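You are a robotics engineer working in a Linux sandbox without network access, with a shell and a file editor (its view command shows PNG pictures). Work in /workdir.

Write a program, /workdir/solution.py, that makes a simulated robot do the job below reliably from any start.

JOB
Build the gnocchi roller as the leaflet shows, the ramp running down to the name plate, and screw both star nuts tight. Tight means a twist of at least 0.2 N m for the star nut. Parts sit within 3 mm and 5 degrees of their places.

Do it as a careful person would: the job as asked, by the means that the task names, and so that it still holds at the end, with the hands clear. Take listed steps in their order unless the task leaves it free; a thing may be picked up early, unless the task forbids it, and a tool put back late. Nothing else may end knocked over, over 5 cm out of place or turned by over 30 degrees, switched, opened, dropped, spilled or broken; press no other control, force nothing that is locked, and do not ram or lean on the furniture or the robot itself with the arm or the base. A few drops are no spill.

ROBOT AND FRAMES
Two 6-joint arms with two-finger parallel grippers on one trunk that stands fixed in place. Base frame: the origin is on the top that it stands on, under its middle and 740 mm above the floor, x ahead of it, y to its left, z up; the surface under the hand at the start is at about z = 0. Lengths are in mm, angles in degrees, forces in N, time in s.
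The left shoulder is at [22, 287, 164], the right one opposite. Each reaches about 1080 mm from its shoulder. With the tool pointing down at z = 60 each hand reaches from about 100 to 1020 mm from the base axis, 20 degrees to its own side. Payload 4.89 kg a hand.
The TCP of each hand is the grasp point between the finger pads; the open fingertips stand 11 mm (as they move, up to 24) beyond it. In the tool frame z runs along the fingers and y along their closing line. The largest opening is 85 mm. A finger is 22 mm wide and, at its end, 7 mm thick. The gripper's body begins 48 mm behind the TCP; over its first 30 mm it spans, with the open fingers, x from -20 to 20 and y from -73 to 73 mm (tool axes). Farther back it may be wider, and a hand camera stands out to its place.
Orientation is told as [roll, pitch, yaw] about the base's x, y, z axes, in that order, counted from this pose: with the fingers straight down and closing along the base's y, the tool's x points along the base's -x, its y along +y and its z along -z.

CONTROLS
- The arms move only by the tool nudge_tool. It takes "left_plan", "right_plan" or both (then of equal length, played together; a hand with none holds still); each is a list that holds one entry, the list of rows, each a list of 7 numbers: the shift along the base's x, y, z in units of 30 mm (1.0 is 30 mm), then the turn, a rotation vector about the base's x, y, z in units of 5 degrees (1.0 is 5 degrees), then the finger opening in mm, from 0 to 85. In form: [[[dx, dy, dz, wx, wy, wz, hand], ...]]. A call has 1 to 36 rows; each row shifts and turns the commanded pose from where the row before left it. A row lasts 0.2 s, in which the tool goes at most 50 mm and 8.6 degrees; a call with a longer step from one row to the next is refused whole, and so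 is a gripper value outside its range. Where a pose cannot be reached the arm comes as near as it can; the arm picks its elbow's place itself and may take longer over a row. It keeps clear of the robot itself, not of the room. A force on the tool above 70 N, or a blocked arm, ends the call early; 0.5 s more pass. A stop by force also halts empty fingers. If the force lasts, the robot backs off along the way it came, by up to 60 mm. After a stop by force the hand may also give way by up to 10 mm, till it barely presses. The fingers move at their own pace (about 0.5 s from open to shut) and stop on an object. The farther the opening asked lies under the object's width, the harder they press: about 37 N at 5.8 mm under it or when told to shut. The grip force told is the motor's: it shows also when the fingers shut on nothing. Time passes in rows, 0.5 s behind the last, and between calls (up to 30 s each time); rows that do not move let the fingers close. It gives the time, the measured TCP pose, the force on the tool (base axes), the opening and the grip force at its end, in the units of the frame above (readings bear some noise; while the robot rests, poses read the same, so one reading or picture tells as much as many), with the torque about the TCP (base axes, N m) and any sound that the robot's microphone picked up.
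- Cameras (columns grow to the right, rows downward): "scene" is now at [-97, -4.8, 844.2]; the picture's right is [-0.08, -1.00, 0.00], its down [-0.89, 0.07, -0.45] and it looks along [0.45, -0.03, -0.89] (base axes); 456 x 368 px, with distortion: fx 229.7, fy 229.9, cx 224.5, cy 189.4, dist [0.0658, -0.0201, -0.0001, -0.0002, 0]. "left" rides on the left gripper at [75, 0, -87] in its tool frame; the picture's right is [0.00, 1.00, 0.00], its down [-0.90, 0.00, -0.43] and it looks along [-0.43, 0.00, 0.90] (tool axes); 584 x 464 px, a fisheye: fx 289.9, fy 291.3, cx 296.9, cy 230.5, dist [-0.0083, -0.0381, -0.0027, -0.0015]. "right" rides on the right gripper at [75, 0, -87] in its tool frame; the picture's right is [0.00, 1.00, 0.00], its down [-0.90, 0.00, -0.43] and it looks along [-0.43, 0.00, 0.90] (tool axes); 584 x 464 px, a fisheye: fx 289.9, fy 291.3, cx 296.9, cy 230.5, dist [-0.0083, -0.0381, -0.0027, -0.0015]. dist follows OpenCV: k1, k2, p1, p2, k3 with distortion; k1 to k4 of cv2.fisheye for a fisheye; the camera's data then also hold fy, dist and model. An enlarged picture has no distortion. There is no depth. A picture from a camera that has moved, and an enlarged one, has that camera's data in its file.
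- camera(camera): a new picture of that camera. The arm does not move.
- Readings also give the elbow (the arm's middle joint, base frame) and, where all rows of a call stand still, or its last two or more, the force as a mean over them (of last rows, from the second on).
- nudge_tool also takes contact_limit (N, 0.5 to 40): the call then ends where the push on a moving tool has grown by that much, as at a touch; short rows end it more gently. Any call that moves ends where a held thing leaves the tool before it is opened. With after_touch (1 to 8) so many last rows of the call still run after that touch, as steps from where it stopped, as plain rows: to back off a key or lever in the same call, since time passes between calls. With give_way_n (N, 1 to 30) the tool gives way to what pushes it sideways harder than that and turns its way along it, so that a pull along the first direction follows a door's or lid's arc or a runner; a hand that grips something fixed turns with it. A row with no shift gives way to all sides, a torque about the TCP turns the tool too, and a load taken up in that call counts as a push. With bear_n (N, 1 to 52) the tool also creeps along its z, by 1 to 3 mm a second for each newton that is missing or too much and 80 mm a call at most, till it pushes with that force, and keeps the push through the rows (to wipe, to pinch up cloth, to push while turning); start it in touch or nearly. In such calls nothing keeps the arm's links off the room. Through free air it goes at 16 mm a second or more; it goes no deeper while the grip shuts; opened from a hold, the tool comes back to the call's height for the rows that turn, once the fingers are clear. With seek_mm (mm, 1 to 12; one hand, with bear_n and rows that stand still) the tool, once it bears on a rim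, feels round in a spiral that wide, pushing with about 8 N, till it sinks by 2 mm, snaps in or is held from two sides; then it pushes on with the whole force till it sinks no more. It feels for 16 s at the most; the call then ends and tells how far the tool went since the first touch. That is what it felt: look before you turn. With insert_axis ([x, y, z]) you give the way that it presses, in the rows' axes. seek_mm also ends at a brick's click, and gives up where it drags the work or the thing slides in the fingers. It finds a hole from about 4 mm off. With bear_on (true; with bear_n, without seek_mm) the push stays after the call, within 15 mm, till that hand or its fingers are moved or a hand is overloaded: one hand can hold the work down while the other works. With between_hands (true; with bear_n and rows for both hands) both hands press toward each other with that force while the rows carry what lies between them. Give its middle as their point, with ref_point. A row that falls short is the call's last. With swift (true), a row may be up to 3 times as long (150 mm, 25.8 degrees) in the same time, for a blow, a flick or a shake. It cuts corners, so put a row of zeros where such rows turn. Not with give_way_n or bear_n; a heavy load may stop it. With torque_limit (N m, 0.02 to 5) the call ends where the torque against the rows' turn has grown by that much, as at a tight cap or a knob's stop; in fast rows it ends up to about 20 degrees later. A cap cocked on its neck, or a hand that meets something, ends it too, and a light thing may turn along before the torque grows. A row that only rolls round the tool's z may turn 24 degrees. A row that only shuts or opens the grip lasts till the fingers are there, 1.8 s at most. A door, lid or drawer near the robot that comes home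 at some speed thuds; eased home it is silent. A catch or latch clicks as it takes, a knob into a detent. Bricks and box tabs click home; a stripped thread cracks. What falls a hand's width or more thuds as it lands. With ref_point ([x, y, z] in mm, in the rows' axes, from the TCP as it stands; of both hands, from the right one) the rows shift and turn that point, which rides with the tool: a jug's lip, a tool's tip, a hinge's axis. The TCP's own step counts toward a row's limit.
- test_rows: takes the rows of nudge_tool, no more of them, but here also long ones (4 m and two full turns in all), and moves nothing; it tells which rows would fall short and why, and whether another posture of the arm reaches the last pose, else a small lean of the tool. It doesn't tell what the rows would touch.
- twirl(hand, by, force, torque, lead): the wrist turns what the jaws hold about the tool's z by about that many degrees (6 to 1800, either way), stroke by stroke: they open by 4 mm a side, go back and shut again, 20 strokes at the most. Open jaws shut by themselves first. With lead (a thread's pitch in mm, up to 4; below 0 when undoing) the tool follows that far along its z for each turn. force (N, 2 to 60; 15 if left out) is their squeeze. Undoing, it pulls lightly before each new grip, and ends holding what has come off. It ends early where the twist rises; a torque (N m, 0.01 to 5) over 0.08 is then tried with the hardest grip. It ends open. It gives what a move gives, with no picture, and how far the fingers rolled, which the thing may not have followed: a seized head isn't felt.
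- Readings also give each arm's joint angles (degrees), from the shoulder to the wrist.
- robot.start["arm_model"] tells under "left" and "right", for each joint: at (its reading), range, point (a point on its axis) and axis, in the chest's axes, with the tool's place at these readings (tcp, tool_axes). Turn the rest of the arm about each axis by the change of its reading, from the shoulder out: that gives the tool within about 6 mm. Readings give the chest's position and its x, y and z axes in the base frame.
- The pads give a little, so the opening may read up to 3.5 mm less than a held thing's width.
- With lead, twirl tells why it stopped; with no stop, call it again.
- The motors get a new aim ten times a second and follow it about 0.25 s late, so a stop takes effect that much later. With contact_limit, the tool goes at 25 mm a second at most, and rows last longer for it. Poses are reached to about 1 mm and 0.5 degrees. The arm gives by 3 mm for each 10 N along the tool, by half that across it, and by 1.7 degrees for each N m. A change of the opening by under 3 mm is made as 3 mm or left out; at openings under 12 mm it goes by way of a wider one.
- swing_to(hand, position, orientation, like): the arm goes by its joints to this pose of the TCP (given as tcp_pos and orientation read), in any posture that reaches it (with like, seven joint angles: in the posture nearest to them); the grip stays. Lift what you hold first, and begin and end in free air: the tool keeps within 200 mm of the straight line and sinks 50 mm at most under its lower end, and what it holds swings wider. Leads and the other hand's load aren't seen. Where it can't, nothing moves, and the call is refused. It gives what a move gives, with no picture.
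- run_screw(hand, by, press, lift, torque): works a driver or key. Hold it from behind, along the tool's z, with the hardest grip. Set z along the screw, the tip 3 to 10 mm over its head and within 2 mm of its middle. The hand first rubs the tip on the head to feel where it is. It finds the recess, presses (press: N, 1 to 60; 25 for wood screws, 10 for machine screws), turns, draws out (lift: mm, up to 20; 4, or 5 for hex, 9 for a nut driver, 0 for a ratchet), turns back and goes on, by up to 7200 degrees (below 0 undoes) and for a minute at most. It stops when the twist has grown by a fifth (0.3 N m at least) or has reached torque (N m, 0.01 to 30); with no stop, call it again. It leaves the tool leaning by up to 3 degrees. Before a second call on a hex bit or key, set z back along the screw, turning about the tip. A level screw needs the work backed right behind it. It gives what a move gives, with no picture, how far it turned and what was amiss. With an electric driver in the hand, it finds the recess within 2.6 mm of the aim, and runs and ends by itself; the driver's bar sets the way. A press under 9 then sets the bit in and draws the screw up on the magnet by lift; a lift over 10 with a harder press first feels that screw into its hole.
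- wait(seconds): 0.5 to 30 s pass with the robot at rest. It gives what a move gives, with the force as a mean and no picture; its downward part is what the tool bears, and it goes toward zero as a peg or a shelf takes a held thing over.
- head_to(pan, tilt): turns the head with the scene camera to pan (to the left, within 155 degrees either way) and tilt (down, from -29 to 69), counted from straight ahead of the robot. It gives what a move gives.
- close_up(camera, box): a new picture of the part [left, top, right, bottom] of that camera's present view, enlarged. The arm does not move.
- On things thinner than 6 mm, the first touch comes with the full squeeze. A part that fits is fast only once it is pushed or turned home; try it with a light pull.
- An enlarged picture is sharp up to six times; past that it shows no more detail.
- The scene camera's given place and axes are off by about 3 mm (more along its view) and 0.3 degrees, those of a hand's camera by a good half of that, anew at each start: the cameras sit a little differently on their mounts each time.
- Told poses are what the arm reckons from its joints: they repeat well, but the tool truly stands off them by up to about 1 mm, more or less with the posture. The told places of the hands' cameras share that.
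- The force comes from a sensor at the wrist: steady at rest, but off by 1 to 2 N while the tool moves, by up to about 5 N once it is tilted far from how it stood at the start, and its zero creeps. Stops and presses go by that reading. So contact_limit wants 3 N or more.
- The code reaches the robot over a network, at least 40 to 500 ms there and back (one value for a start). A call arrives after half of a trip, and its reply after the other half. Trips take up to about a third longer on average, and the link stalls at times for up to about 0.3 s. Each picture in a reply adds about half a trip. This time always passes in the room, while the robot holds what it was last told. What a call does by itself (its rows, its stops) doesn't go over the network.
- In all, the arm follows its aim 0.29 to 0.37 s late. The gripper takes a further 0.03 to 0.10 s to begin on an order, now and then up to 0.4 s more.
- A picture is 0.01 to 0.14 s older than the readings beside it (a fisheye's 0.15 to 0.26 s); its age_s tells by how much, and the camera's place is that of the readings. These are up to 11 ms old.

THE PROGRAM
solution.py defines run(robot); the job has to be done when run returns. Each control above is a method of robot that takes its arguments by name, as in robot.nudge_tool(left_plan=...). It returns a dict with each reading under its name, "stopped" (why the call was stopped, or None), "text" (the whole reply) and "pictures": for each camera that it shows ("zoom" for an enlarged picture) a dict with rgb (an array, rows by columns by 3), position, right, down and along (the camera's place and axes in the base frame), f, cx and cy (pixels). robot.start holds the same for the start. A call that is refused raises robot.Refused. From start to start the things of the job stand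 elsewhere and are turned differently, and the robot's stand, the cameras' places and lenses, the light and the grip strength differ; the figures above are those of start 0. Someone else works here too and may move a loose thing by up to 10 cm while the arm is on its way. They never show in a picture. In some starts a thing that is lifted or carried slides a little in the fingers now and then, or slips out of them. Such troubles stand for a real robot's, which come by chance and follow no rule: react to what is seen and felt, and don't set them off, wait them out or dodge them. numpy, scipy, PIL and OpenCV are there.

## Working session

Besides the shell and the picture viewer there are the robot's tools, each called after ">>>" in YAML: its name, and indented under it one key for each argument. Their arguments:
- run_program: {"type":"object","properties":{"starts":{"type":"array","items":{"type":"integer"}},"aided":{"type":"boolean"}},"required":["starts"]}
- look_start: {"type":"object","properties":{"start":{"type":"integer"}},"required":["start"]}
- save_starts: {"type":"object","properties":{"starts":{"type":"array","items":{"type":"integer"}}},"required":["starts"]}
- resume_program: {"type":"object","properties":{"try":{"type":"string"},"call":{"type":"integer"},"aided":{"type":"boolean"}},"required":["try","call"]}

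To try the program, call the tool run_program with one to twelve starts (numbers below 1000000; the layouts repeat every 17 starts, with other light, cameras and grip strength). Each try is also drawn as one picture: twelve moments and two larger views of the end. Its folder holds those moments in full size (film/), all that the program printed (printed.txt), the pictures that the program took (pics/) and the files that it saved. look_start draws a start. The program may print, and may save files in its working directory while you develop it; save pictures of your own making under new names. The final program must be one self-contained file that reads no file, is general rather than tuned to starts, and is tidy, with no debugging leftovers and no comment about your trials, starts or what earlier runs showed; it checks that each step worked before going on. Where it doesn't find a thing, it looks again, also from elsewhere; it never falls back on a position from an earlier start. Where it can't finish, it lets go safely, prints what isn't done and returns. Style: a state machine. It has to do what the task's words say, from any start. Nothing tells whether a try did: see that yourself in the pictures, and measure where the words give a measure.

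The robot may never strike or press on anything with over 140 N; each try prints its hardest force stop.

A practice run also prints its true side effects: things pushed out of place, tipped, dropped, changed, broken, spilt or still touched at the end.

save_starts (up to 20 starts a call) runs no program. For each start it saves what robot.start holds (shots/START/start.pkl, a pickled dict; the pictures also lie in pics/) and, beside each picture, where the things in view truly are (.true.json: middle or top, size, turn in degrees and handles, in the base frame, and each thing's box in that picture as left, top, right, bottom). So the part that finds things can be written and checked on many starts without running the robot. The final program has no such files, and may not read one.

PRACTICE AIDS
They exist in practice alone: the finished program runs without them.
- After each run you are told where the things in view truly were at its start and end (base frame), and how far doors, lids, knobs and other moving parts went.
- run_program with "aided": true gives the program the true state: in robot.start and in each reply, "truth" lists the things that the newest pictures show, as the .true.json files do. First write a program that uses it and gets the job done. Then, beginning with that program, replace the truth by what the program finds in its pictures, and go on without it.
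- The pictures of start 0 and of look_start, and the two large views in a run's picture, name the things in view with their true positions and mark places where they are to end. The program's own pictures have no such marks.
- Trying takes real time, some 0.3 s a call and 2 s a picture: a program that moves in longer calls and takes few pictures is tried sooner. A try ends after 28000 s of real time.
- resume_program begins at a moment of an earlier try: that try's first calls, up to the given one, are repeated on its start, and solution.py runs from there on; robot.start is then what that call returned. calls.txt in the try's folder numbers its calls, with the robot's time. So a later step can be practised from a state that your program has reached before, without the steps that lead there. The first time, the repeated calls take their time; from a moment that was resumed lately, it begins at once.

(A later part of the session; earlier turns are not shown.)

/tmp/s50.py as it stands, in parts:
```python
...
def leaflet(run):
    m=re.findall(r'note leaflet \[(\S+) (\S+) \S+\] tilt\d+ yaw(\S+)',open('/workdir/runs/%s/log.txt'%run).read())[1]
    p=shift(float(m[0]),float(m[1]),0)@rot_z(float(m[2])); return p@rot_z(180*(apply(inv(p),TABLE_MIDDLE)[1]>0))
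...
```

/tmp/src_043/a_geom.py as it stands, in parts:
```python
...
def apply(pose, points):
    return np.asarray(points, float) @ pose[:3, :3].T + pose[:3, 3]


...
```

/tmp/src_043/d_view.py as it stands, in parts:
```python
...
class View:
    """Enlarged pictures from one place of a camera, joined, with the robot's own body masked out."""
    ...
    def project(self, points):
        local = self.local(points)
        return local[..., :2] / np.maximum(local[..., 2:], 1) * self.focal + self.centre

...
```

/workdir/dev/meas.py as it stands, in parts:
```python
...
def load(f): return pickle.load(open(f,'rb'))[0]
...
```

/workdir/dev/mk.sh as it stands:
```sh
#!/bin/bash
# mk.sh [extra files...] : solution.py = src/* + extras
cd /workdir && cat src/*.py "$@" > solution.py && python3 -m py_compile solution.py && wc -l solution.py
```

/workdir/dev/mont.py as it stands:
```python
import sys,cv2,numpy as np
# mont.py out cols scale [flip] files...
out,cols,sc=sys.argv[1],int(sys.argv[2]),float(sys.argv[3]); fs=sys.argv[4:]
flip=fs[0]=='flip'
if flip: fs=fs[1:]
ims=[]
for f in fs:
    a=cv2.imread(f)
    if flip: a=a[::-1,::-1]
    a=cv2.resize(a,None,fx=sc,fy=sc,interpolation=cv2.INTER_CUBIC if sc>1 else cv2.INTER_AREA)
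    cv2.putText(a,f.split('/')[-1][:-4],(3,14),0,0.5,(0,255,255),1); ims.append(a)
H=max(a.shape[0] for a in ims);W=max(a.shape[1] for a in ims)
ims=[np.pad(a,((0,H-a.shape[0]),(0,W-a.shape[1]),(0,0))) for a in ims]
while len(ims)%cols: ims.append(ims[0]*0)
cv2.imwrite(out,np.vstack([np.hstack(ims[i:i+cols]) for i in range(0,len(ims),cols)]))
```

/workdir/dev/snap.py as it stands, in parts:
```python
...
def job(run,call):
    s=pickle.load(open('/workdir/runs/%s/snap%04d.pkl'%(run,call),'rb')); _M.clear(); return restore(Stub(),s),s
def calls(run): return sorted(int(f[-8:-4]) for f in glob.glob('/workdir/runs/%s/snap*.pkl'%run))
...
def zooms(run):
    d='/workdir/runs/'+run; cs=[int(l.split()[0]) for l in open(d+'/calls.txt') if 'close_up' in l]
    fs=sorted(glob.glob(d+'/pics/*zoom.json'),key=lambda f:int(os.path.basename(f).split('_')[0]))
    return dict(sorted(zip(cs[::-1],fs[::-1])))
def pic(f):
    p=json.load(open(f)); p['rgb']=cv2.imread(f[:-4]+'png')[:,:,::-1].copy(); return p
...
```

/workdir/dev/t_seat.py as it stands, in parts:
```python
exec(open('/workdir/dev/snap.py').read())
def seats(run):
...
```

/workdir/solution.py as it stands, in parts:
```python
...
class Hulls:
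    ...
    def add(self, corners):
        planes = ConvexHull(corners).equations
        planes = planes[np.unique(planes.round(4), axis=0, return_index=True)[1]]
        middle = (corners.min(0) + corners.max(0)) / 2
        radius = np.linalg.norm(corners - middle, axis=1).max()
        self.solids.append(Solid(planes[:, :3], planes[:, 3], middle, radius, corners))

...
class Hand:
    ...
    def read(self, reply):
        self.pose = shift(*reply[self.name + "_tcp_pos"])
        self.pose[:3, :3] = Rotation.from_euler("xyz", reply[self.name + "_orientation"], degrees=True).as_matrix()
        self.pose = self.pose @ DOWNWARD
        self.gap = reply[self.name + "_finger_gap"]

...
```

>>> run_program:
  starts: [89,90,91,92,93,94,96,97]

```text
start 89: the program ran to its end; ended at 1207 s after 515 calls; force stops 0; side effects: none; picture: runs/046_start89/film.png
truly, at the start (base frame, mm): gnocchi roller base middle [451.0, 35.0, 61.0], turned 98.0 degrees; ridged ramp middle [390.0, -180.0, 28.0], turned -90.0 degrees; side frame middle [380.0, -325.0, 59.0], turned 90.0 degrees; side frame middle [380.0, -255.0, 59.0], turned 90.0 degrees; plain roller middle [433.0, 224.0, 34.0], turned 176.0 degrees; crank roller middle [474.0, 314.0, 30.0], turned 176.0 degrees; hopper middle [535.0, -285.0, 33.0], turned 90.0 degrees; dough pusher middle [567.0, 216.0, 46.0], turned 86.0 degrees; star nut middle [565.0, -134.0, 21.0], turned 66.0 degrees; star nut middle [569.0, 359.0, 37.0], turned 86.0 degrees; side frame board middle [450.0, -250.0, 19.0], turned 90.0 degrees; roller board middle [478.0, 291.0, 10.0], turned 86.0 degrees; gnocchi roller leaflet middle [178.0, -64.0, 133.0], turned 90.0 degrees
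truly, at the end (base frame, mm): gnocchi roller base middle [451.0, 35.0, 61.0], turned 98.0 degrees; ridged ramp middle [471.0, 38.0, 32.0], turned 98.0 degrees; side frame middle [429.0, 82.0, 63.0], turned 98.0 degrees; side frame middle [442.0, -15.0, 63.0], turned 98.0 degrees; plain roller middle [418.0, 31.0, 85.0], turned 98.0 degrees; crank roller middle [454.0, 61.0, 68.0], turned 98.0 degrees; hopper middle [436.0, 33.0, 122.0], turned 98.0 degrees; dough pusher middle [436.0, 33.0, 141.0], turned 98.0 degrees; star nut middle [429.0, 82.0, 131.0], turned -164.0 degrees; star nut middle [443.0, -15.0, 131.0], turned -42.0 degrees
The ramp is in place.
The first side frame is in place.
The second side frame is in place.
The plain roller is in place.
The crank roller is in place.
The hopper is in place.
Setback in GRASP: the fingers shut to 16 mm instead of 26
The first star nut is in place.
The second star nut is in place.
The dough pusher is in place.
The gnocchi roller is built.

start 90: the program ran to its end; ended at 1168 s after 459 calls; force stops 0; side effects: none; picture: runs/046_start90/film.png
truly, at the start (base frame, mm): gnocchi roller base middle [430.0, 20.0, 61.0], turned 90.0 degrees; ridged ramp middle [392.0, -182.0, 28.0], turned -91.0 degrees; side frame middle [380.0, -327.0, 59.0], turned 89.0 degrees; side frame middle [381.0, -257.0, 59.0], turned 89.0 degrees; plain roller middle [410.0, 220.0, 34.0], turned -180.0 degrees; crank roller middle [444.0, 312.0, 30.0], turned -180.0 degrees; hopper middle [559.0, -241.0, 33.0], turned -96.0 degrees; dough pusher middle [462.0, 151.0, 30.0], turned -171.0 degrees; star nut middle [586.0, -107.0, 11.0], turned -162.0 degrees; star nut middle [535.0, 365.0, 37.0], turned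 90.0 degrees; side frame board middle [451.0, -253.0, 19.0], turned 89.0 degrees; roller board middle [450.0, 290.0, 10.0], turned 90.0 degrees; gnocchi roller leaflet middle [179.0, -5.0, 133.0], turned 89.0 degrees
truly, at the end (base frame, mm): gnocchi roller base middle [430.0, 20.0, 61.0], turned 90.0 degrees; ridged ramp middle [449.0, 20.0, 32.0], turned 90.0 degrees; side frame middle [415.0, 69.0, 63.0], turned 90.0 degrees; side frame middle [415.0, -29.0, 63.0], turned 89.0 degrees; plain roller middle [397.0, 19.0, 85.0], turned -90.0 degrees; crank roller middle [438.0, 46.0, 68.0], turned 90.0 degrees; hopper middle [415.0, 20.0, 122.0], turned -90.0 degrees; dough pusher middle [416.0, 20.0, 141.0], turned -90.0 degrees; star nut middle [415.0, 69.0, 131.0], turned 129.0 degrees; star nut middle [415.0, -29.0, 131.0], turned 7.0 degrees
The ramp is in place.
The first side frame is in place.
The second side frame is in place.
Setback in INSERT: the part stopped 22.3 mm above its place
The plain roller is in place.
The crank roller is in place.
The hopper is in place.
The first star nut is in place.
The second star nut is in place.
The dough pusher is in place.
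The gnocchi roller is built.

start 91: the program ran to its end; ended at 1144 s after 448 calls; force stops 0; side effects: none; picture: runs/046_start91/film.png
truly, at the start (base frame, mm): gnocchi roller base middle [430.0, 20.0, 61.0], turned 90.0 degrees; ridged ramp middle [390.0, -180.0, 28.0], turned -90.0 degrees; side frame middle [380.0, -325.0, 59.0], turned 90.0 degrees; side frame middle [380.0, -255.0, 59.0], turned 90.0 degrees; plain roller middle [392.0, 230.0, 34.0], turned -179.0 degrees; crank roller middle [426.0, 323.0, 30.0], turned -179.0 degrees; hopper middle [545.0, -310.0, 33.0], turned -103.0 degrees; dough pusher middle [518.0, 165.0, 30.0], turned -67.0 degrees; star nut middle [544.0, -151.0, 29.0], turned 170.0 degrees; star nut middle [536.0, 253.0, 29.0], turned -68.0 degrees; side frame board middle [450.0, -250.0, 19.0], turned 90.0 degrees; roller board middle [432.0, 301.0, 10.0], turned 91.0 degrees
truly, at the end (base frame, mm): gnocchi roller base middle [430.0, 20.0, 61.0], turned 90.0 degrees; ridged ramp middle [450.0, 19.0, 32.0], turned 90.0 degrees; side frame middle [415.0, 69.0, 63.0], turned 90.0 degrees; side frame middle [415.0, -29.0, 63.0], turned 90.0 degrees; plain roller middle [397.0, 20.0, 85.0], turned 90.0 degrees; crank roller middle [438.0, 46.0, 68.0], turned 90.0 degrees; hopper middle [416.0, 20.0, 122.0], turned -90.0 degrees; dough pusher middle [415.0, 19.0, 141.0], turned -90.0 degrees; star nut middle [414.0, -29.0, 131.0], turned -106.0 degrees; star nut middle [415.0, 69.0, 131.0], turned 13.0 degrees
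The ramp is in place.
The first side frame is in place.
The second side frame is in place.
The plain roller is in place.
The crank roller is in place.
The hopper is in place.
The first star nut is in place.
The second star nut is in place.
The dough pusher is in place.
The gnocchi roller is built.

start 92: the program ran to its end; ended at 1210 s after 523 calls; force stops 0; side effects: none; picture: runs/046_start92/film.png
truly, at the start (base frame, mm): gnocchi roller base middle [432.0, 30.0, 61.0], turned 91.0 degrees; ridged ramp middle [390.0, -180.0, 28.0], turned -90.0 degrees; side frame middle [380.0, -325.0, 59.0], turned 90.0 degrees; side frame middle [380.0, -255.0, 59.0], turned 90.0 degrees; plain roller middle [427.0, 224.0, 34.0], turned -180.0 degrees; crank roller middle [461.0, 316.0, 30.0], turned -180.0 degrees; hopper middle [567.0, -315.0, 33.0], turned -177.0 degrees; dough pusher middle [530.0, 140.0, 20.0], turned -16.0 degrees; star nut middle [531.0, -145.0, 29.0], turned 158.0 degrees; star nut middle [551.0, 369.0, 37.0], turned 90.0 degrees; side frame board middle [450.0, -250.0, 19.0], turned 90.0 degrees; roller board middle [466.0, 294.0, 10.0], turned 90.0 degrees
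truly, at the end (base frame, mm): gnocchi roller base middle [432.0, 30.0, 61.0], turned 91.0 degrees; ridged ramp middle [451.0, 30.0, 32.0], turned 91.0 degrees; side frame middle [416.0, 79.0, 63.0], turned 91.0 degrees; side frame middle [418.0, -19.0, 63.0], turned 91.0 degrees; plain roller middle [399.0, 30.0, 85.0], turned 91.0 degrees; crank roller middle [438.0, 56.0, 68.0], turned 91.0 degrees; hopper middle [417.0, 29.0, 122.0], turned -90.0 degrees; dough pusher middle [417.0, 29.0, 141.0], turned -90.0 degrees; star nut middle [416.0, 79.0, 131.0], turned -157.0 degrees; star nut middle [418.0, -19.0, 131.0], turned 13.0 degrees
The ramp is in place.
The first side frame is in place.
The second side frame is in place.
The plain roller is in place.
The crank roller is in place.
Setback in GRASP: the fingers shut to 27 mm instead of 37
The hopper is in place.
The first star nut is in place.
The second star nut is in place.
The dough pusher is in place.
The gnocchi roller is built.

start 93: the program ran to its end; ended at 1090 s after 471 calls; force stops 0; side effects: none; picture: runs/046_start93/film.png
truly, at the start (base frame, mm): gnocchi roller base middle [430.0, 20.0, 61.0], turned 90.0 degrees; ridged ramp middle [390.0, -180.0, 28.0], turned -90.0 degrees; side frame middle [380.0, -325.0, 59.0], turned 90.0 degrees; side frame middle [380.0, -255.0, 59.0], turned 90.0 degrees; plain roller middle [449.0, 228.0, 34.0], turned -179.0 degrees; crank roller middle [482.0, 321.0, 30.0], turned -179.0 degrees; hopper middle [504.0, -330.0, 33.0], turned 138.0 degrees; dough pusher middle [558.0, 151.0, 30.0], turned 0.0 degrees; star nut middle [573.0, -112.0, 11.0], turned 83.0 degrees; star nut middle [421.0, 181.0, 21.0], turned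 -87.0 degrees; side frame board middle [450.0, -250.0, 19.0], turned 90.0 degrees; roller board middle [488.0, 299.0, 10.0], turned 91.0 degrees; gnocchi roller leaflet middle [184.0, -45.0, 133.0], turned 87.0 degrees
truly, at the end (base frame, mm): gnocchi roller base middle [429.0, 20.0, 61.0], turned 90.0 degrees; ridged ramp middle [450.0, 20.0, 32.0], turned 90.0 degrees; side frame middle [414.0, 69.0, 63.0], turned 91.0 degrees; side frame middle [415.0, -29.0, 63.0], turned 90.0 degrees; plain roller middle [396.0, 20.0, 85.0], turned 91.0 degrees; crank roller middle [436.0, 46.0, 68.0], turned 90.0 degrees; hopper middle [415.0, 19.0, 122.0], turned 90.0 degrees; dough pusher middle [415.0, 19.0, 141.0], turned -90.0 degrees; star nut middle [415.0, -29.0, 131.0], turned 76.0 degrees; star nut middle [414.0, 69.0, 131.0], turned -163.0 degrees
The ramp is in place.
The first side frame is in place.
The second side frame is in place.
The plain roller is in place.
The crank roller is in place.
The hopper is in place.
The first star nut is in place.
The second star nut is in place.
The dough pusher is in place.
The gnocchi roller is built.

start 94: the program ran to its end; ended at 1075 s after 508 calls; force stops 0; side effects: none; picture: runs/046_start94/film.png
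truly, at the start (base frame, mm): gnocchi roller base middle [325.0, 0.0, 61.0], turned 135.0 degrees; ridged ramp middle [438.0, -170.0, 28.0], turned -45.0 degrees; side frame middle [534.0, -279.0, 59.0], turned 135.0 degrees; side frame middle [484.0, -230.0, 59.0], turned 135.0 degrees; plain roller middle [130.0, 116.0, 34.0], turned -148.0 degrees; crank roller middle [110.0, 213.0, 30.0], turned -148.0 degrees; hopper middle [624.0, -107.0, 33.0], turned -154.0 degrees; dough pusher middle [184.0, 69.0, 30.0], turned 3.0 degrees; star nut middle [535.0, -61.0, 37.0], turned 135.0 degrees; star nut middle [158.0, 306.0, 37.0], turned 122.0 degrees; side frame board middle [530.0, -177.0, 19.0], turned 135.0 degrees; gnocchi roller leaflet middle [155.0, -237.0, 133.0], turned 130.0 degrees
truly, at the end (base frame, mm): gnocchi roller base middle [325.0, 0.0, 61.0], turned 135.0 degrees; ridged ramp middle [339.0, 14.0, 32.0], turned 135.0 degrees; side frame middle [280.0, 25.0, 63.0], turned 135.0 degrees; side frame middle [349.0, -44.0, 63.0], turned 134.0 degrees; plain roller middle [301.0, -23.0, 85.0], turned 135.0 degrees; crank roller middle [312.0, 23.0, 68.0], turned 135.0 degrees; hopper middle [315.0, -10.0, 122.0], turned 135.0 degrees; dough pusher middle [314.0, -10.0, 141.0], turned -45.0 degrees; star nut middle [349.0, -45.0, 131.0], turned 119.0 degrees; star nut middle [280.0, 25.0, 131.0], turned 59.0 degrees
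The ramp is in place.
The first side frame is in place.
The second side frame is in place.
The plain roller is in place.
The crank roller is in place.
The hopper is in place.
The first star nut is in place.
Setback in GRASP: the fingers did not get round the part: the arm fell short
The second star nut is in place.
The dough pusher is in place.
The gnocchi roller is built.

start 96: the program ran to its end; ended at 1224 s after 463 calls; force stops 0; side effects: none; picture: runs/046_start96/film.png
truly, at the start (base frame, mm): gnocchi roller base middle [468.0, 37.0, 61.0], turned 81.0 degrees; ridged ramp middle [390.0, -180.0, 28.0], turned -90.0 degrees; side frame middle [380.0, -325.0, 59.0], turned 90.0 degrees; side frame middle [380.0, -255.0, 59.0], turned 90.0 degrees; plain roller middle [413.0, 219.0, 34.0], turned 178.0 degrees; crank roller middle [451.0, 309.0, 30.0], turned 178.0 degrees; hopper middle [521.0, -296.0, 33.0], turned 34.0 degrees; dough pusher middle [545.0, 179.0, 46.0], turned 62.0 degrees; star nut middle [558.0, -182.0, 29.0], turned 32.0 degrees; star nut middle [544.0, 359.0, 37.0], turned 88.0 degrees; side frame board middle [450.0, -250.0, 19.0], turned 90.0 degrees; roller board middle [456.0, 287.0, 10.0], turned 88.0 degrees; gnocchi roller leaflet middle [175.0, -57.0, 133.0], turned 94.0 degrees
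truly, at the end (base frame, mm): gnocchi roller base middle [467.0, 38.0, 61.0], turned 81.0 degrees; ridged ramp middle [487.0, 35.0, 32.0], turned 81.0 degrees; side frame middle [460.0, 89.0, 63.0], turned 81.0 degrees; side frame middle [444.0, -8.0, 63.0], turned 80.0 degrees; plain roller middle [434.0, 43.0, 85.0], turned -99.0 degrees; crank roller middle [478.0, 62.0, 68.0], turned 81.0 degrees; hopper middle [452.0, 40.0, 122.0], turned 81.0 degrees; dough pusher middle [453.0, 40.0, 141.0], turned 81.0 degrees; star nut middle [460.0, 88.0, 131.0], turned -56.0 degrees; star nut middle [445.0, -8.0, 131.0], turned 7.0 degrees
The ramp is in place.
The first side frame is in place.
The second side frame is in place.
The plain roller is in place.
The crank roller is in place.
The hopper is in place.
The first star nut is in place.
The second star nut is in place.
The dough pusher is in place.
The gnocchi roller is built.

start 97: the program ran to its end; ended at 1111 s after 487 calls; force stops 0; side effects: none; picture: runs/046_start97/film.png
truly, at the start (base frame, mm): gnocchi roller base middle [454.0, 31.0, 61.0], turned 91.0 degrees; ridged ramp middle [390.0, -180.0, 28.0], turned -90.0 degrees; side frame middle [380.0, -325.0, 59.0], turned 90.0 degrees; side frame middle [380.0, -255.0, 59.0], turned 90.0 degrees; plain roller middle [425.0, 248.0, 34.0], turned 171.0 degrees; crank roller middle [474.0, 334.0, 30.0], turned 171.0 degrees; hopper middle [516.0, -284.0, 33.0], turned 25.0 degrees; dough pusher middle [559.0, 229.0, 46.0], turned 81.0 degrees; star nut middle [535.0, -172.0, 37.0], turned 90.0 degrees; star nut middle [481.0, 158.0, 11.0], turned 125.0 degrees; side frame board middle [450.0, -250.0, 19.0], turned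 90.0 degrees; roller board middle [476.0, 311.0, 10.0], turned 81.0 degrees; gnocchi roller leaflet middle [170.0, -18.0, 133.0], turned 93.0 degrees
truly, at the end (base frame, mm): gnocchi roller base middle [454.0, 31.0, 61.0], turned 91.0 degrees; ridged ramp middle [474.0, 32.0, 32.0], turned 91.0 degrees; side frame middle [439.0, 80.0, 63.0], turned 90.0 degrees; side frame middle [440.0, -17.0, 63.0], turned 91.0 degrees; plain roller middle [421.0, 31.0, 85.0], turned 90.0 degrees; crank roller middle [461.0, 57.0, 68.0], turned 90.0 degrees; hopper middle [440.0, 31.0, 122.0], turned 91.0 degrees; dough pusher middle [439.0, 32.0, 141.0], turned 91.0 degrees; star nut middle [438.0, 80.0, 131.0], turned -169.0 degrees; star nut middle [439.0, -18.0, 131.0], turned 130.0 degrees
The ramp is in place.
The first side frame is in place.
The second side frame is in place.
The plain roller is in place.
The crank roller is in place.
The hopper is in place.
The first star nut is in place.
Setback in GRASP: the fingers shut to 16 mm instead of 26
The second star nut is in place.
The dough pusher is in place.
The gnocchi roller is built.
```

```bash
cd /workdir && grep -n -B12 -A14 "fell short" runs/046_start94/log.txt | cut -c1-230; echo; grep -n -B20 -A22 "stopped 22" runs/046_start90/log.txt | cut -c1-190; for s in 89 92 97; do grep -A6 "fingers shut" runs/046_start$s/log.txt | grep note; done
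```

```text
195-    unreachable right [158.5 301.0 73.3] tilt180 yaw167
196-    unreachable right [158.5 301.0 73.3] tilt180 yaw2
197-    unreachable right [158.5 301.0 73.3] tilt180 yaw-43
198-    unreachable right [158.5 301.0 73.3] tilt180 yaw137
199-    unreachable right [158.5 301.0 73.3] tilt180 yaw-13
200-  plan MOUNT right c1.9 w 26.2 open 44 44 lean 0>0 from [158.8 305.0 17.7] tilt0 yaw2 to [280.5 23.8 110.3] tilt0 yaw-105
201-APPROACH t=683 cpu=107 wall=06:12:18 call~354 second star nut
202-   see d065 star nut d [-0.6 0.5 -2.1 -0.5 -0.1 0.1] m0.77 e0.76 c0.79 s1.00
203-   see d066 star nut d [-0.3 -0.0 -1.3 -0.5 -0.4 0.1] m0.83 e0.88 c0.73 s0.85
204-GRASP t=698 cpu=108 wall=06:12:26 call~359 second star nut
205-    ! nudge_tool  {'right hand out of reach, approached as far as the arm can': 'row 6 (row 6: the arm would meet the other arm; short by 4.0 mm and 0.0 degrees)'} [156.4 306.9 92.6] F [-0.1 1.0 -0.3] T [-0.14, -0.03, 0.02] ga
206-    feel short by [-0.7 0.5 22.7]
207:  SETBACK the fingers did not get round the part: the arm fell short
208-  gap 44.0
209-RECOVER t=706 cpu=108 wall=06:12:30 call~363 second star nut
210-    ! nudge_tool  {'right hand out of reach, approached as far as the arm can': 'row 1 (row 1: the arm would meet the other arm; short by 4.0 mm and 0.0 degrees)'} [156.3 306.9 93.6] F [-0.1 1.0 -0.6] T [-0.14, 0.0, 0.01] gap 
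211-    feel short by [0.5 -1.2 -49.0]
212-SURVEY t=708 cpu=108 wall=06:12:32 call~365 second star nut
213-   d067 missing []
214-CHOOSE t=715 cpu=110 wall=06:12:43 call~375 second star nut
215-    unreachable right [157.1 302.4 69.9] tilt179 yaw-178
216-    unreachable right [157.1 302.4 69.9] tilt179 yaw-148
217-    unreachable right [157.1 302.4 69.9] tilt179 yaw-163
218-    unreachable right [157.1 302.4 69.9] tilt179 yaw-73
219-    unreachable right [157.1 302.4 69.9] tilt179 yaw122
220-    unreachable right [157.1 302.4 69.9] tilt179 yaw152
221-    unreachable right [157.1 302.4 69.9] tilt179 yaw167

76-RELEASE t=276 cpu=70 wall=06:02:43 call~147 second side frame
77-VERIFY t=281 cpu=70 wall=06:02:47 call~149 second side frame
78-   seated d028 True off [1.0 1.5 0.3] m0.82 s0.97 base [0.0 -0.4 -0.0 -0.0 0.1 -0.2]
79-SURVEY t=281 cpu=71 wall=06:02:50 call~150 plain roller
80-   d029 missing []
81-CHOOSE t=287 cpu=74 wall=06:03:00 call~160 plain roller
82-  plan MOUNT left c0.4 w 35.4 open 53 53 lean 0>0 from [409.3 220.7 33.9] tilt0 yaw-0 to [396.2 19.9 84.3] tilt0 yaw-90
83-APPROACH t=287 cpu=74 wall=06:03:03 call~164 plain roller
84-   see d030 plain roller d [-0.1 -0.8 -1.0 -0.3 0.1 0.2] m0.76 e0.69 c0.92 s1.00
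85-   see d031 plain roller d [-0.0 0.4 0.3 -0.3 -0.1 0.0] m0.77 e0.71 c0.93 s1.00
86-GRASP t=307 cpu=84 wall=06:03:29 call~169 plain roller
87-  gap 35.2
88-CARRY t=318 cpu=84 wall=06:03:36 call~173 plain roller
89-INSERT t=326 cpu=84 wall=06:03:44 call~175 plain roller
90-   hold d032 [-0.5 -0.2 -1.0 0.3 -0.1 0.0] m0.68 e0.75 c0.53 s0.81 gap 35.2
91-   base d033 [1.0 0.7 0.7 0.1 -0.3 0.0] m0.87 s0.54 to go [0.5 0.5 -81.5 0.3 -0.1 -0.0]
92-   hold d034 [-0.8 0.1 0.8 -0.1 -0.8 -0.1] m0.69 e0.76 c0.53 s0.80 gap 35.2
93-   base d035 [-0.1 -0.2 -0.0 0.0 0.1 -0.0] m0.87 s0.58 to go [0.2 1.1 -46.9 1.0 0.0 -0.1]
94-    ! nudge_tool row 11 (left hand): touch  [396.3 20.7 122.6] F [0.5 -3.3 -1.9] T [-0.16, -0.02, 0.05] gap 35.2
95-    feel short by [0.3 -0.7 25.3]
96:  SETBACK the part stopped 22.3 mm above its place
97-RECOVER t=340 cpu=86 wall=06:04:01 call~183 plain roller
98-  plan MOUNT left c1.3 w 35.4 open 53 53 lean 1>1 from [396.0 21.4 166.6] tilt0 yaw-90 to [395.9 20.5 85.1] tilt0 yaw90
99-CARRY t=343 cpu=86 wall=06:04:05 call~185 plain roller
100-INSERT t=354 cpu=86 wall=06:04:16 call~187 plain roller
101-   hold d036 [0.1 -0.0 -2.4 -0.1 17.2 0.1] m0.74 e0.73 c0.76 s0.78 gap 35.2
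102-   base d037 [0.5 -0.5 -0.1 -0.1 -0.1 0.1] m0.88 s0.48 to go [0.3 -3.1 -83.9 17.3 -0.1 -0.1]
103-   hold d038 [0.2 0.1 0.2 -0.0 -0.2 0.0] m0.75 e0.73 c0.79 s0.79 gap 35.2
104-   base d039 [0.1 -0.1 -0.3 0.1 -0.0 -0.2] m0.85 s0.70 to go [0.0 0.3 -80.9 0.1 -0.1 -0.2]
105-   hold d040 [-0.4 -0.1 0.4 0.0 0.1 -0.0] m0.77 e0.76 c0.81 s0.80 gap 35.2
106-   base d041 [-0.4 0.1 0.0 -0.0 -0.1 0.2] m0.83 s0.67 to go [-0.1 -0.9 -47.9 0.2 -0.1 -0.1]
107-    ! nudge_tool row 20 (left hand): touch  [396.3 14.7 97.6] F [0.8 1.1 2.5] T [-0.1, 0.14, 0.09] gap 35.2
108-    feel short by [0.1 -0.7 3.5]
109-RELEASE t=372 cpu=88 wall=06:04:42 call~197 plain roller
110-VERIFY t=377 cpu=88 wall=06:04:47 call~199 plain roller
111-   seated d042 True off [2.0 1.1 0.4] m0.80 s0.65 base [0.5 0.2 -0.0 0.0 0.1 -0.0]
112-SURVEY t=377 cpu=89 wall=06:04:48 call~200 crank roller
113-   d043 missing []
114-CHOOSE t=383 cpu=92 wall=06:04:59 call~210 crank roller
115-  plan STAND right c14.8 w 39.6 open 58 58 lean 3>0 from [461.1 150.7 -0.5] tilt3 yaw8 to [450.8 -233.4 16.0] tilt0 yaw-0
116-APPROACH t=383 cpu=97 wall=06:05:10 call~214 crank roller
117-   see d044 dough pusher d [-1.2 -0.2 -0.1 -1.0 0.6 0.6] m0.86 e0.82 c0.94 s1.00
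118-   see d045 dough pusher d [1.3 -0.3 -0.7 -0.6 -0.9 -0.3] m0.84 e0.81 c0.90 s1.00
   note star nut [478.4 319.4 25.6] tilt84 yaw113 m0.77 moved 106
   note hopper [521.5 -282.4 15.8] tilt0 yaw2 m0.77 moved 56
   note star nut [450.5 -178.3 24.7] tilt83 yaw95 m0.70 moved 92
```

```bash
cd /workdir && rm -f view/a.png; python3 dev/mont.py view/a.png 2 1.2 runs/046_start90/d031* runs/046_start90/d034* runs/046_start90/d035* runs/046_start90/d042*; grep -l "stopped 2[0-9]" runs/0[234]*/printed.txt | wc -l;  grep -l "plain roller is in place" runs/0[234]*/printed.txt | wc -l
```

```text
4
55
```

View /workdir/view/a.png

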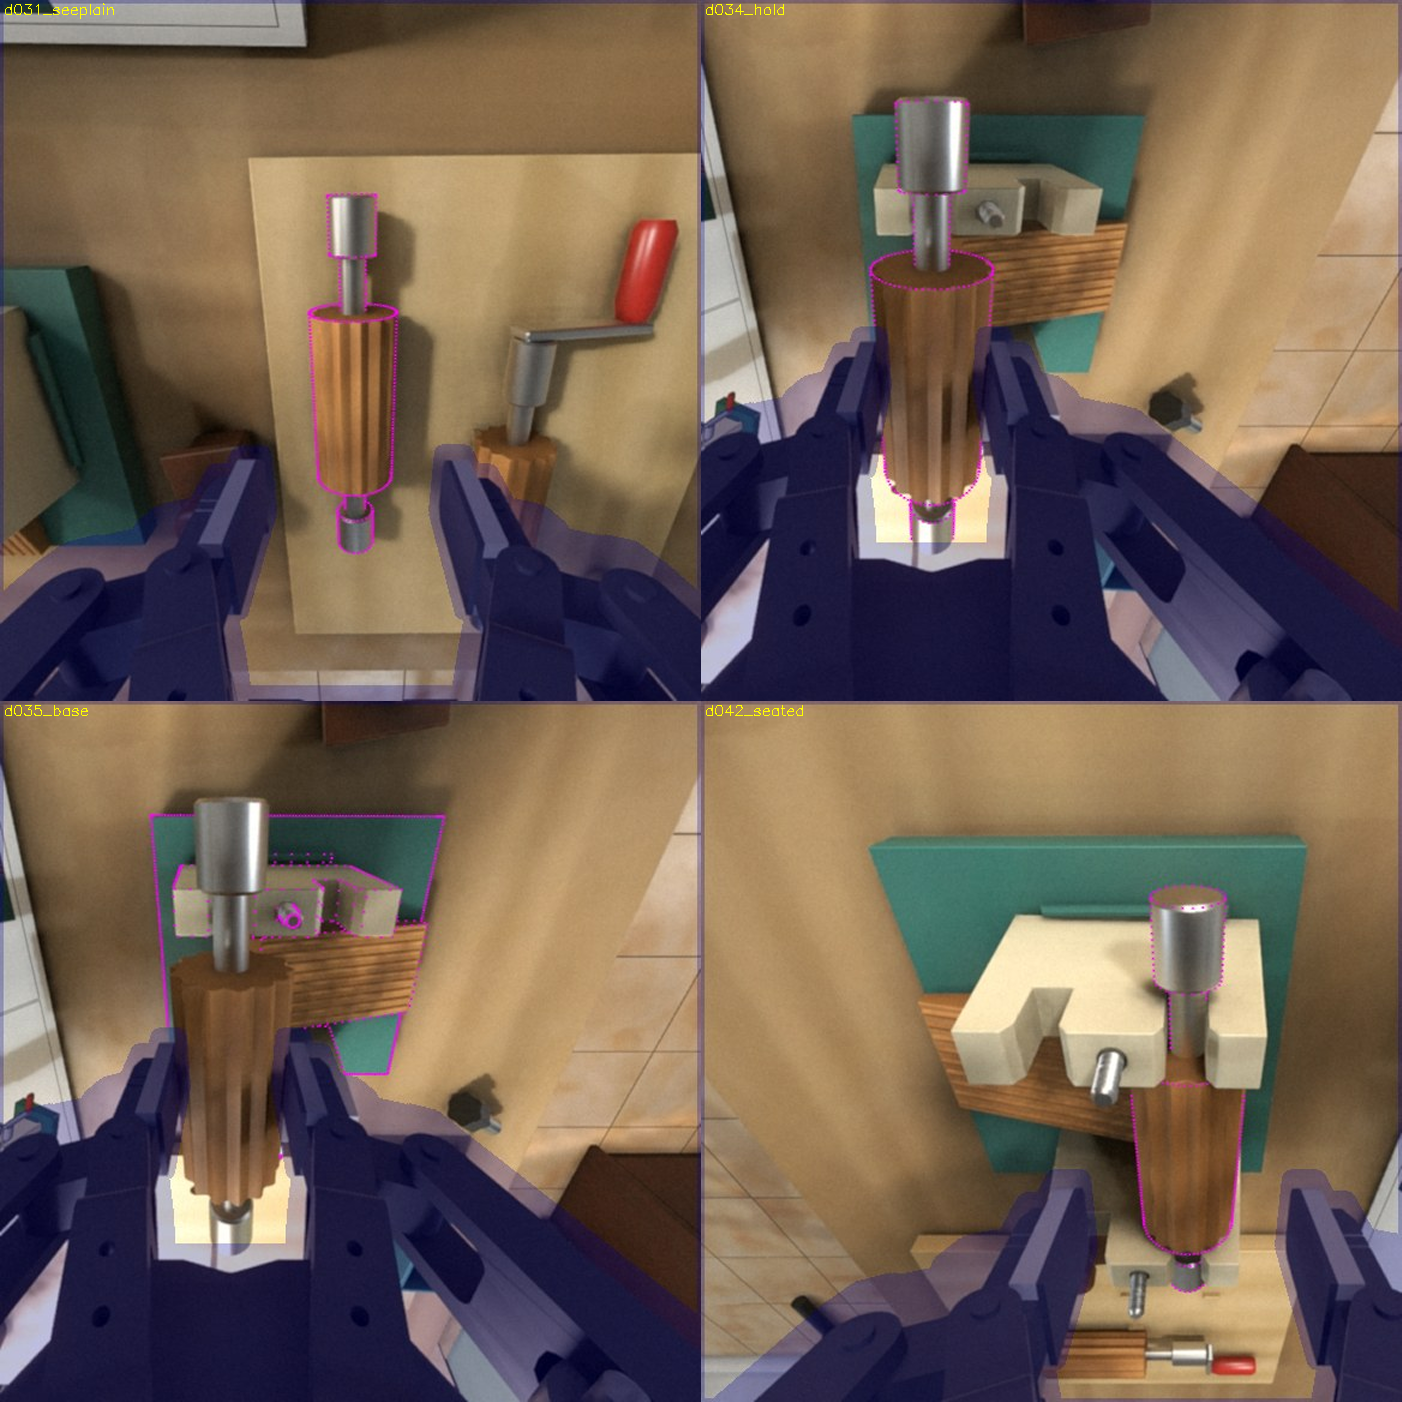

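View /workdir/runs/046_start94/film.png

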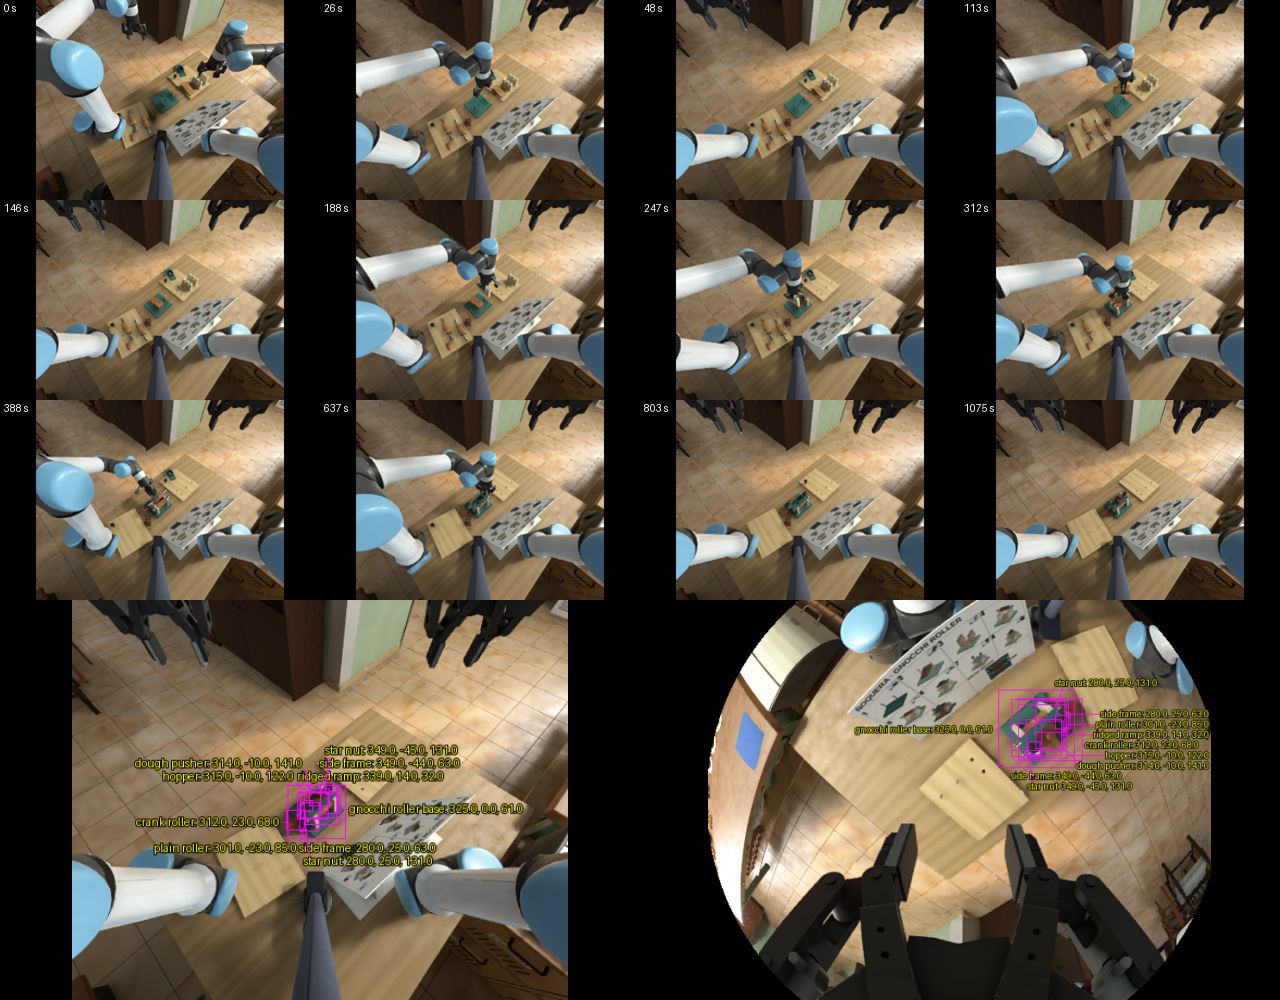

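```bash
cd /workdir && rm -rf /tmp/src_046 && cp -r src /tmp/src_046 && dev/mk.sh && awk 'length>120' solution.py | wc -l; grep -n -i -E "open\(|pickle|imwrite|debug|trial|truth|TODO|earlier run|start [0-9]" solution.py; python3 -m pyflakes solution.py 2>&1 | head; python3 - <<'EOF'
import re,ast
s=open('/workdir/solution.py').read(); t=ast.parse(s)
names=set()
for n in ast.walk(t):
    if isinstance(n,(ast.FunctionDef,ast.ClassDef)): names.add(n.name)
for n in t.body:
    if isinstance(n,ast.Assign):
        for x in ast.walk(n.targets[0]):
            if isinstance(x,ast.Name): names.add(x.id)
    if isinstance(n,(ast.Import,ast.ImportFrom)):
        for a in n.names: names.add(a.asname or a.name)
print([n for n in names if len(re.findall(r'\b'+n+r'\b',s))<2])
EOF
ls shots | head -3; ls shots/0 shots/0/pics
```

```text
2563 solution.py
0
python3.13: No module named pyflakes
['__post_init__', '__add__']
0
1
10
shots/0:
pics
start.pkl

shots/0/pics:
000_left.json
000_left.png
000_left.true.json
000_right.json
000_right.png
000_right.true.json
000_scene.json
000_scene.png
000_scene.true.json
```

```bash
cd /workdir && ls view | head -50; ls runs | head -30; cat dev/snap.py
```

```text
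a.png
b.png
c.png
d.png
f0.png
f15.png
f16.png
f2.png
f3.png
f4.png
f7.png
f8.png
f9.png
o_base_a.png
o_base_b.png
o_base_c.png
o_base_d.png
o_fr_a.png
o_fr_b.png
o_fr_c.png
o_hop_a.png
o_hop_b.png
o_nut_a.png
o_nut_c.png
o_pus_a.png
o_pus_c.png
o_ramp_b.png
o_rod.png
o_rol_a.png
o_rol_b.png
o_rol_c.png
sc2.png
sc9.png
002_start1
003_start1
004_start1
005_start1
006_start1
007_start0
007_start15
007_start16
007_start2
007_start3
007_start4
007_start7
007_start8
007_start9
008_start9
009_start9
010_start9
011_start1
012_start3
012_start7
012_start9
013_start22
013_start23
013_start27
013_start28
014_start20
014_start21
014_start24
014_start25
014_start26
exec(open('/workdir/dev/common.py').read())
_src=open('/workdir/dev/log.py').read()
exec(_src[_src.index('_C=[0]'):_src.index('def run(robot)')])
def f1(v): return '['+' '.join('%.1f'%x for x in np.ravel(v))+']'
def ps(p): return 'None' if p is None else '%s tilt%.0f yaw%.0f'%(f1(p[:3,3]),angle_between(p[:3,2],UP),heading(p[:2,0]))
class Stub:
    class Refused(Exception): pass
    def test_rows(s,**k): return {'text':'ok'}
def job(run,call):
    s=pickle.load(open('/workdir/runs/%s/snap%04d.pkl'%(run,call),'rb')); _M.clear(); return restore(Stub(),s),s
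def calls(run): return sorted(int(f[-8:-4]) for f in glob.glob('/workdir/runs/%s/snap*.pkl'%run))
def link_gaps(j,hand,pose):
    out=[]
    for k,(a,b,r) in enumerate(hand.arm.posture(pose[None])[2]):
        c=a[0]+np.linspace(0,1,40)[:,None]*(b-a)[0]
        for t in j.world.standing():
            P=apply(t.pose,t.shape.points); d=cKDTree(P).query(c); i=d[0].argmin(); out.append((round(d[0][i]-r,1),k,t.kind.name,'%.2f'%(i/39),f1(P[d[1][i]])))
    return sorted(out)
def zooms(run):
    d='/workdir/runs/'+run; cs=[int(l.split()[0]) for l in open(d+'/calls.txt') if 'close_up' in l]
    fs=sorted(glob.glob(d+'/pics/*zoom.json'),key=lambda f:int(os.path.basename(f).split('_')[0]))
    return dict(sorted(zip(cs[::-1],fs[::-1])))
def pic(f):
    p=json.load(open(f)); p['rgb']=cv2.imread(f[:-4]+'png')[:,:,::-1].copy(); return p
def hand_view(j,files,hand=None):
    h=hand or j.hand; v=View([pic(f) for f in files],h.camera); h.pose=v.told@inv(h.mount)
    v.mask([apply(h.pose,x.corners) for x in h.shape.in_view.solids],1.5); return v
def holds(run,kinds=None):
    """(job, view, call) for each picture taken of a held part"""
    Z=zooms(run); C=calls(run)
    for a,b in zip(C,C[1:]):
        s=pickle.load(open('/workdir/runs/%s/snap%04d.pkl'%(run,a),'rb'))
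        if s['state'] in('INSERT','SET_DOWN'):
            j,s=job(run,a)
            if kinds and j.part.kind not in kinds: continue
            for c in Z:
                if a<c<=b and not(c-1 in Z): yield j,hand_view(j,[Z[c]]),c
def show(ims,cols=3,name='a',size=500):
    ims=[cv2.resize(i,(size,size)) for i in ims]; ims+=[ims[0]*0]*(-len(ims)%cols)
    cv2.imwrite('/workdir/view/%s.png'%name,np.vstack([np.hstack(ims[i:i+cols]) for i in range(0,len(ims),cols)]))
def crop(v,shape,pose,others=Hulls(),txt=''):
    im=draw(v,[(shape,pose)],others); q=v.project(apply(pose,shape.corners)); c=(q.min(0)+q.max(0))/2; r=int(np.ptp(q,axis=0).max()*1.1)+5
    im=cv2.resize(cv2.getRectSubPix(im,(2*r,2*r),tuple(map(float,c))),(500,500)); cv2.putText(im,txt,(5,20),0,0.6,(0,255,255),1); return im
```

```bash
cd /workdir && export OMP_NUM_THREADS=1 OPENBLAS_NUM_THREADS=1 && cat > /tmp/leaf.py <<'EOF'
exec(open('/workdir/dev/snap.py').read())
runs=['043_start86','043_start87','043_start88','046_start89','046_start90','046_start91','046_start92','046_start93','046_start94','046_start96','046_start97','043_start81','043_start82','043_start83','043_start84','031_start78']
ims=[]
for run in runs:
    if not os.path.exists('/workdir/runs/'+run): continue
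    j,s=job(run,calls(run)[3]); L=j.world.leaflet.pose; Z=zooms(run)
    u,v=np.meshgrid(np.linspace(-210,210,480),np.linspace(1,0,340)); P=apply(L,np.c_[u.ravel(),-97+152*v.ravel(),3+262*v.ravel()])
    fs=[f for f in Z.values() if json.load(open(f))['position'][2]>800][:9]
    V=View([pic(f) for f in fs],j.body.camera); q=V.project(P).reshape(340,480,2).astype(np.float32)
    im=cv2.remap(V.rgb,q,None,cv2.INTER_LINEAR)[:,:,::-1].copy(); cv2.putText(im,'L%d'%(int(run.split('start')[1])%17),(400,25),0,0.8,(0,0,255),2); ims.append(im)
ims+=[ims[0]*0]*(-len(ims)%4)
cv2.imwrite('/workdir/view/a.png',np.vstack([np.hstack(ims[i:i+4]) for i in range(0,len(ims),4)]))
EOF
rm -f view/a.png; python3 /tmp/leaf.py
```

```text
(no output)
```

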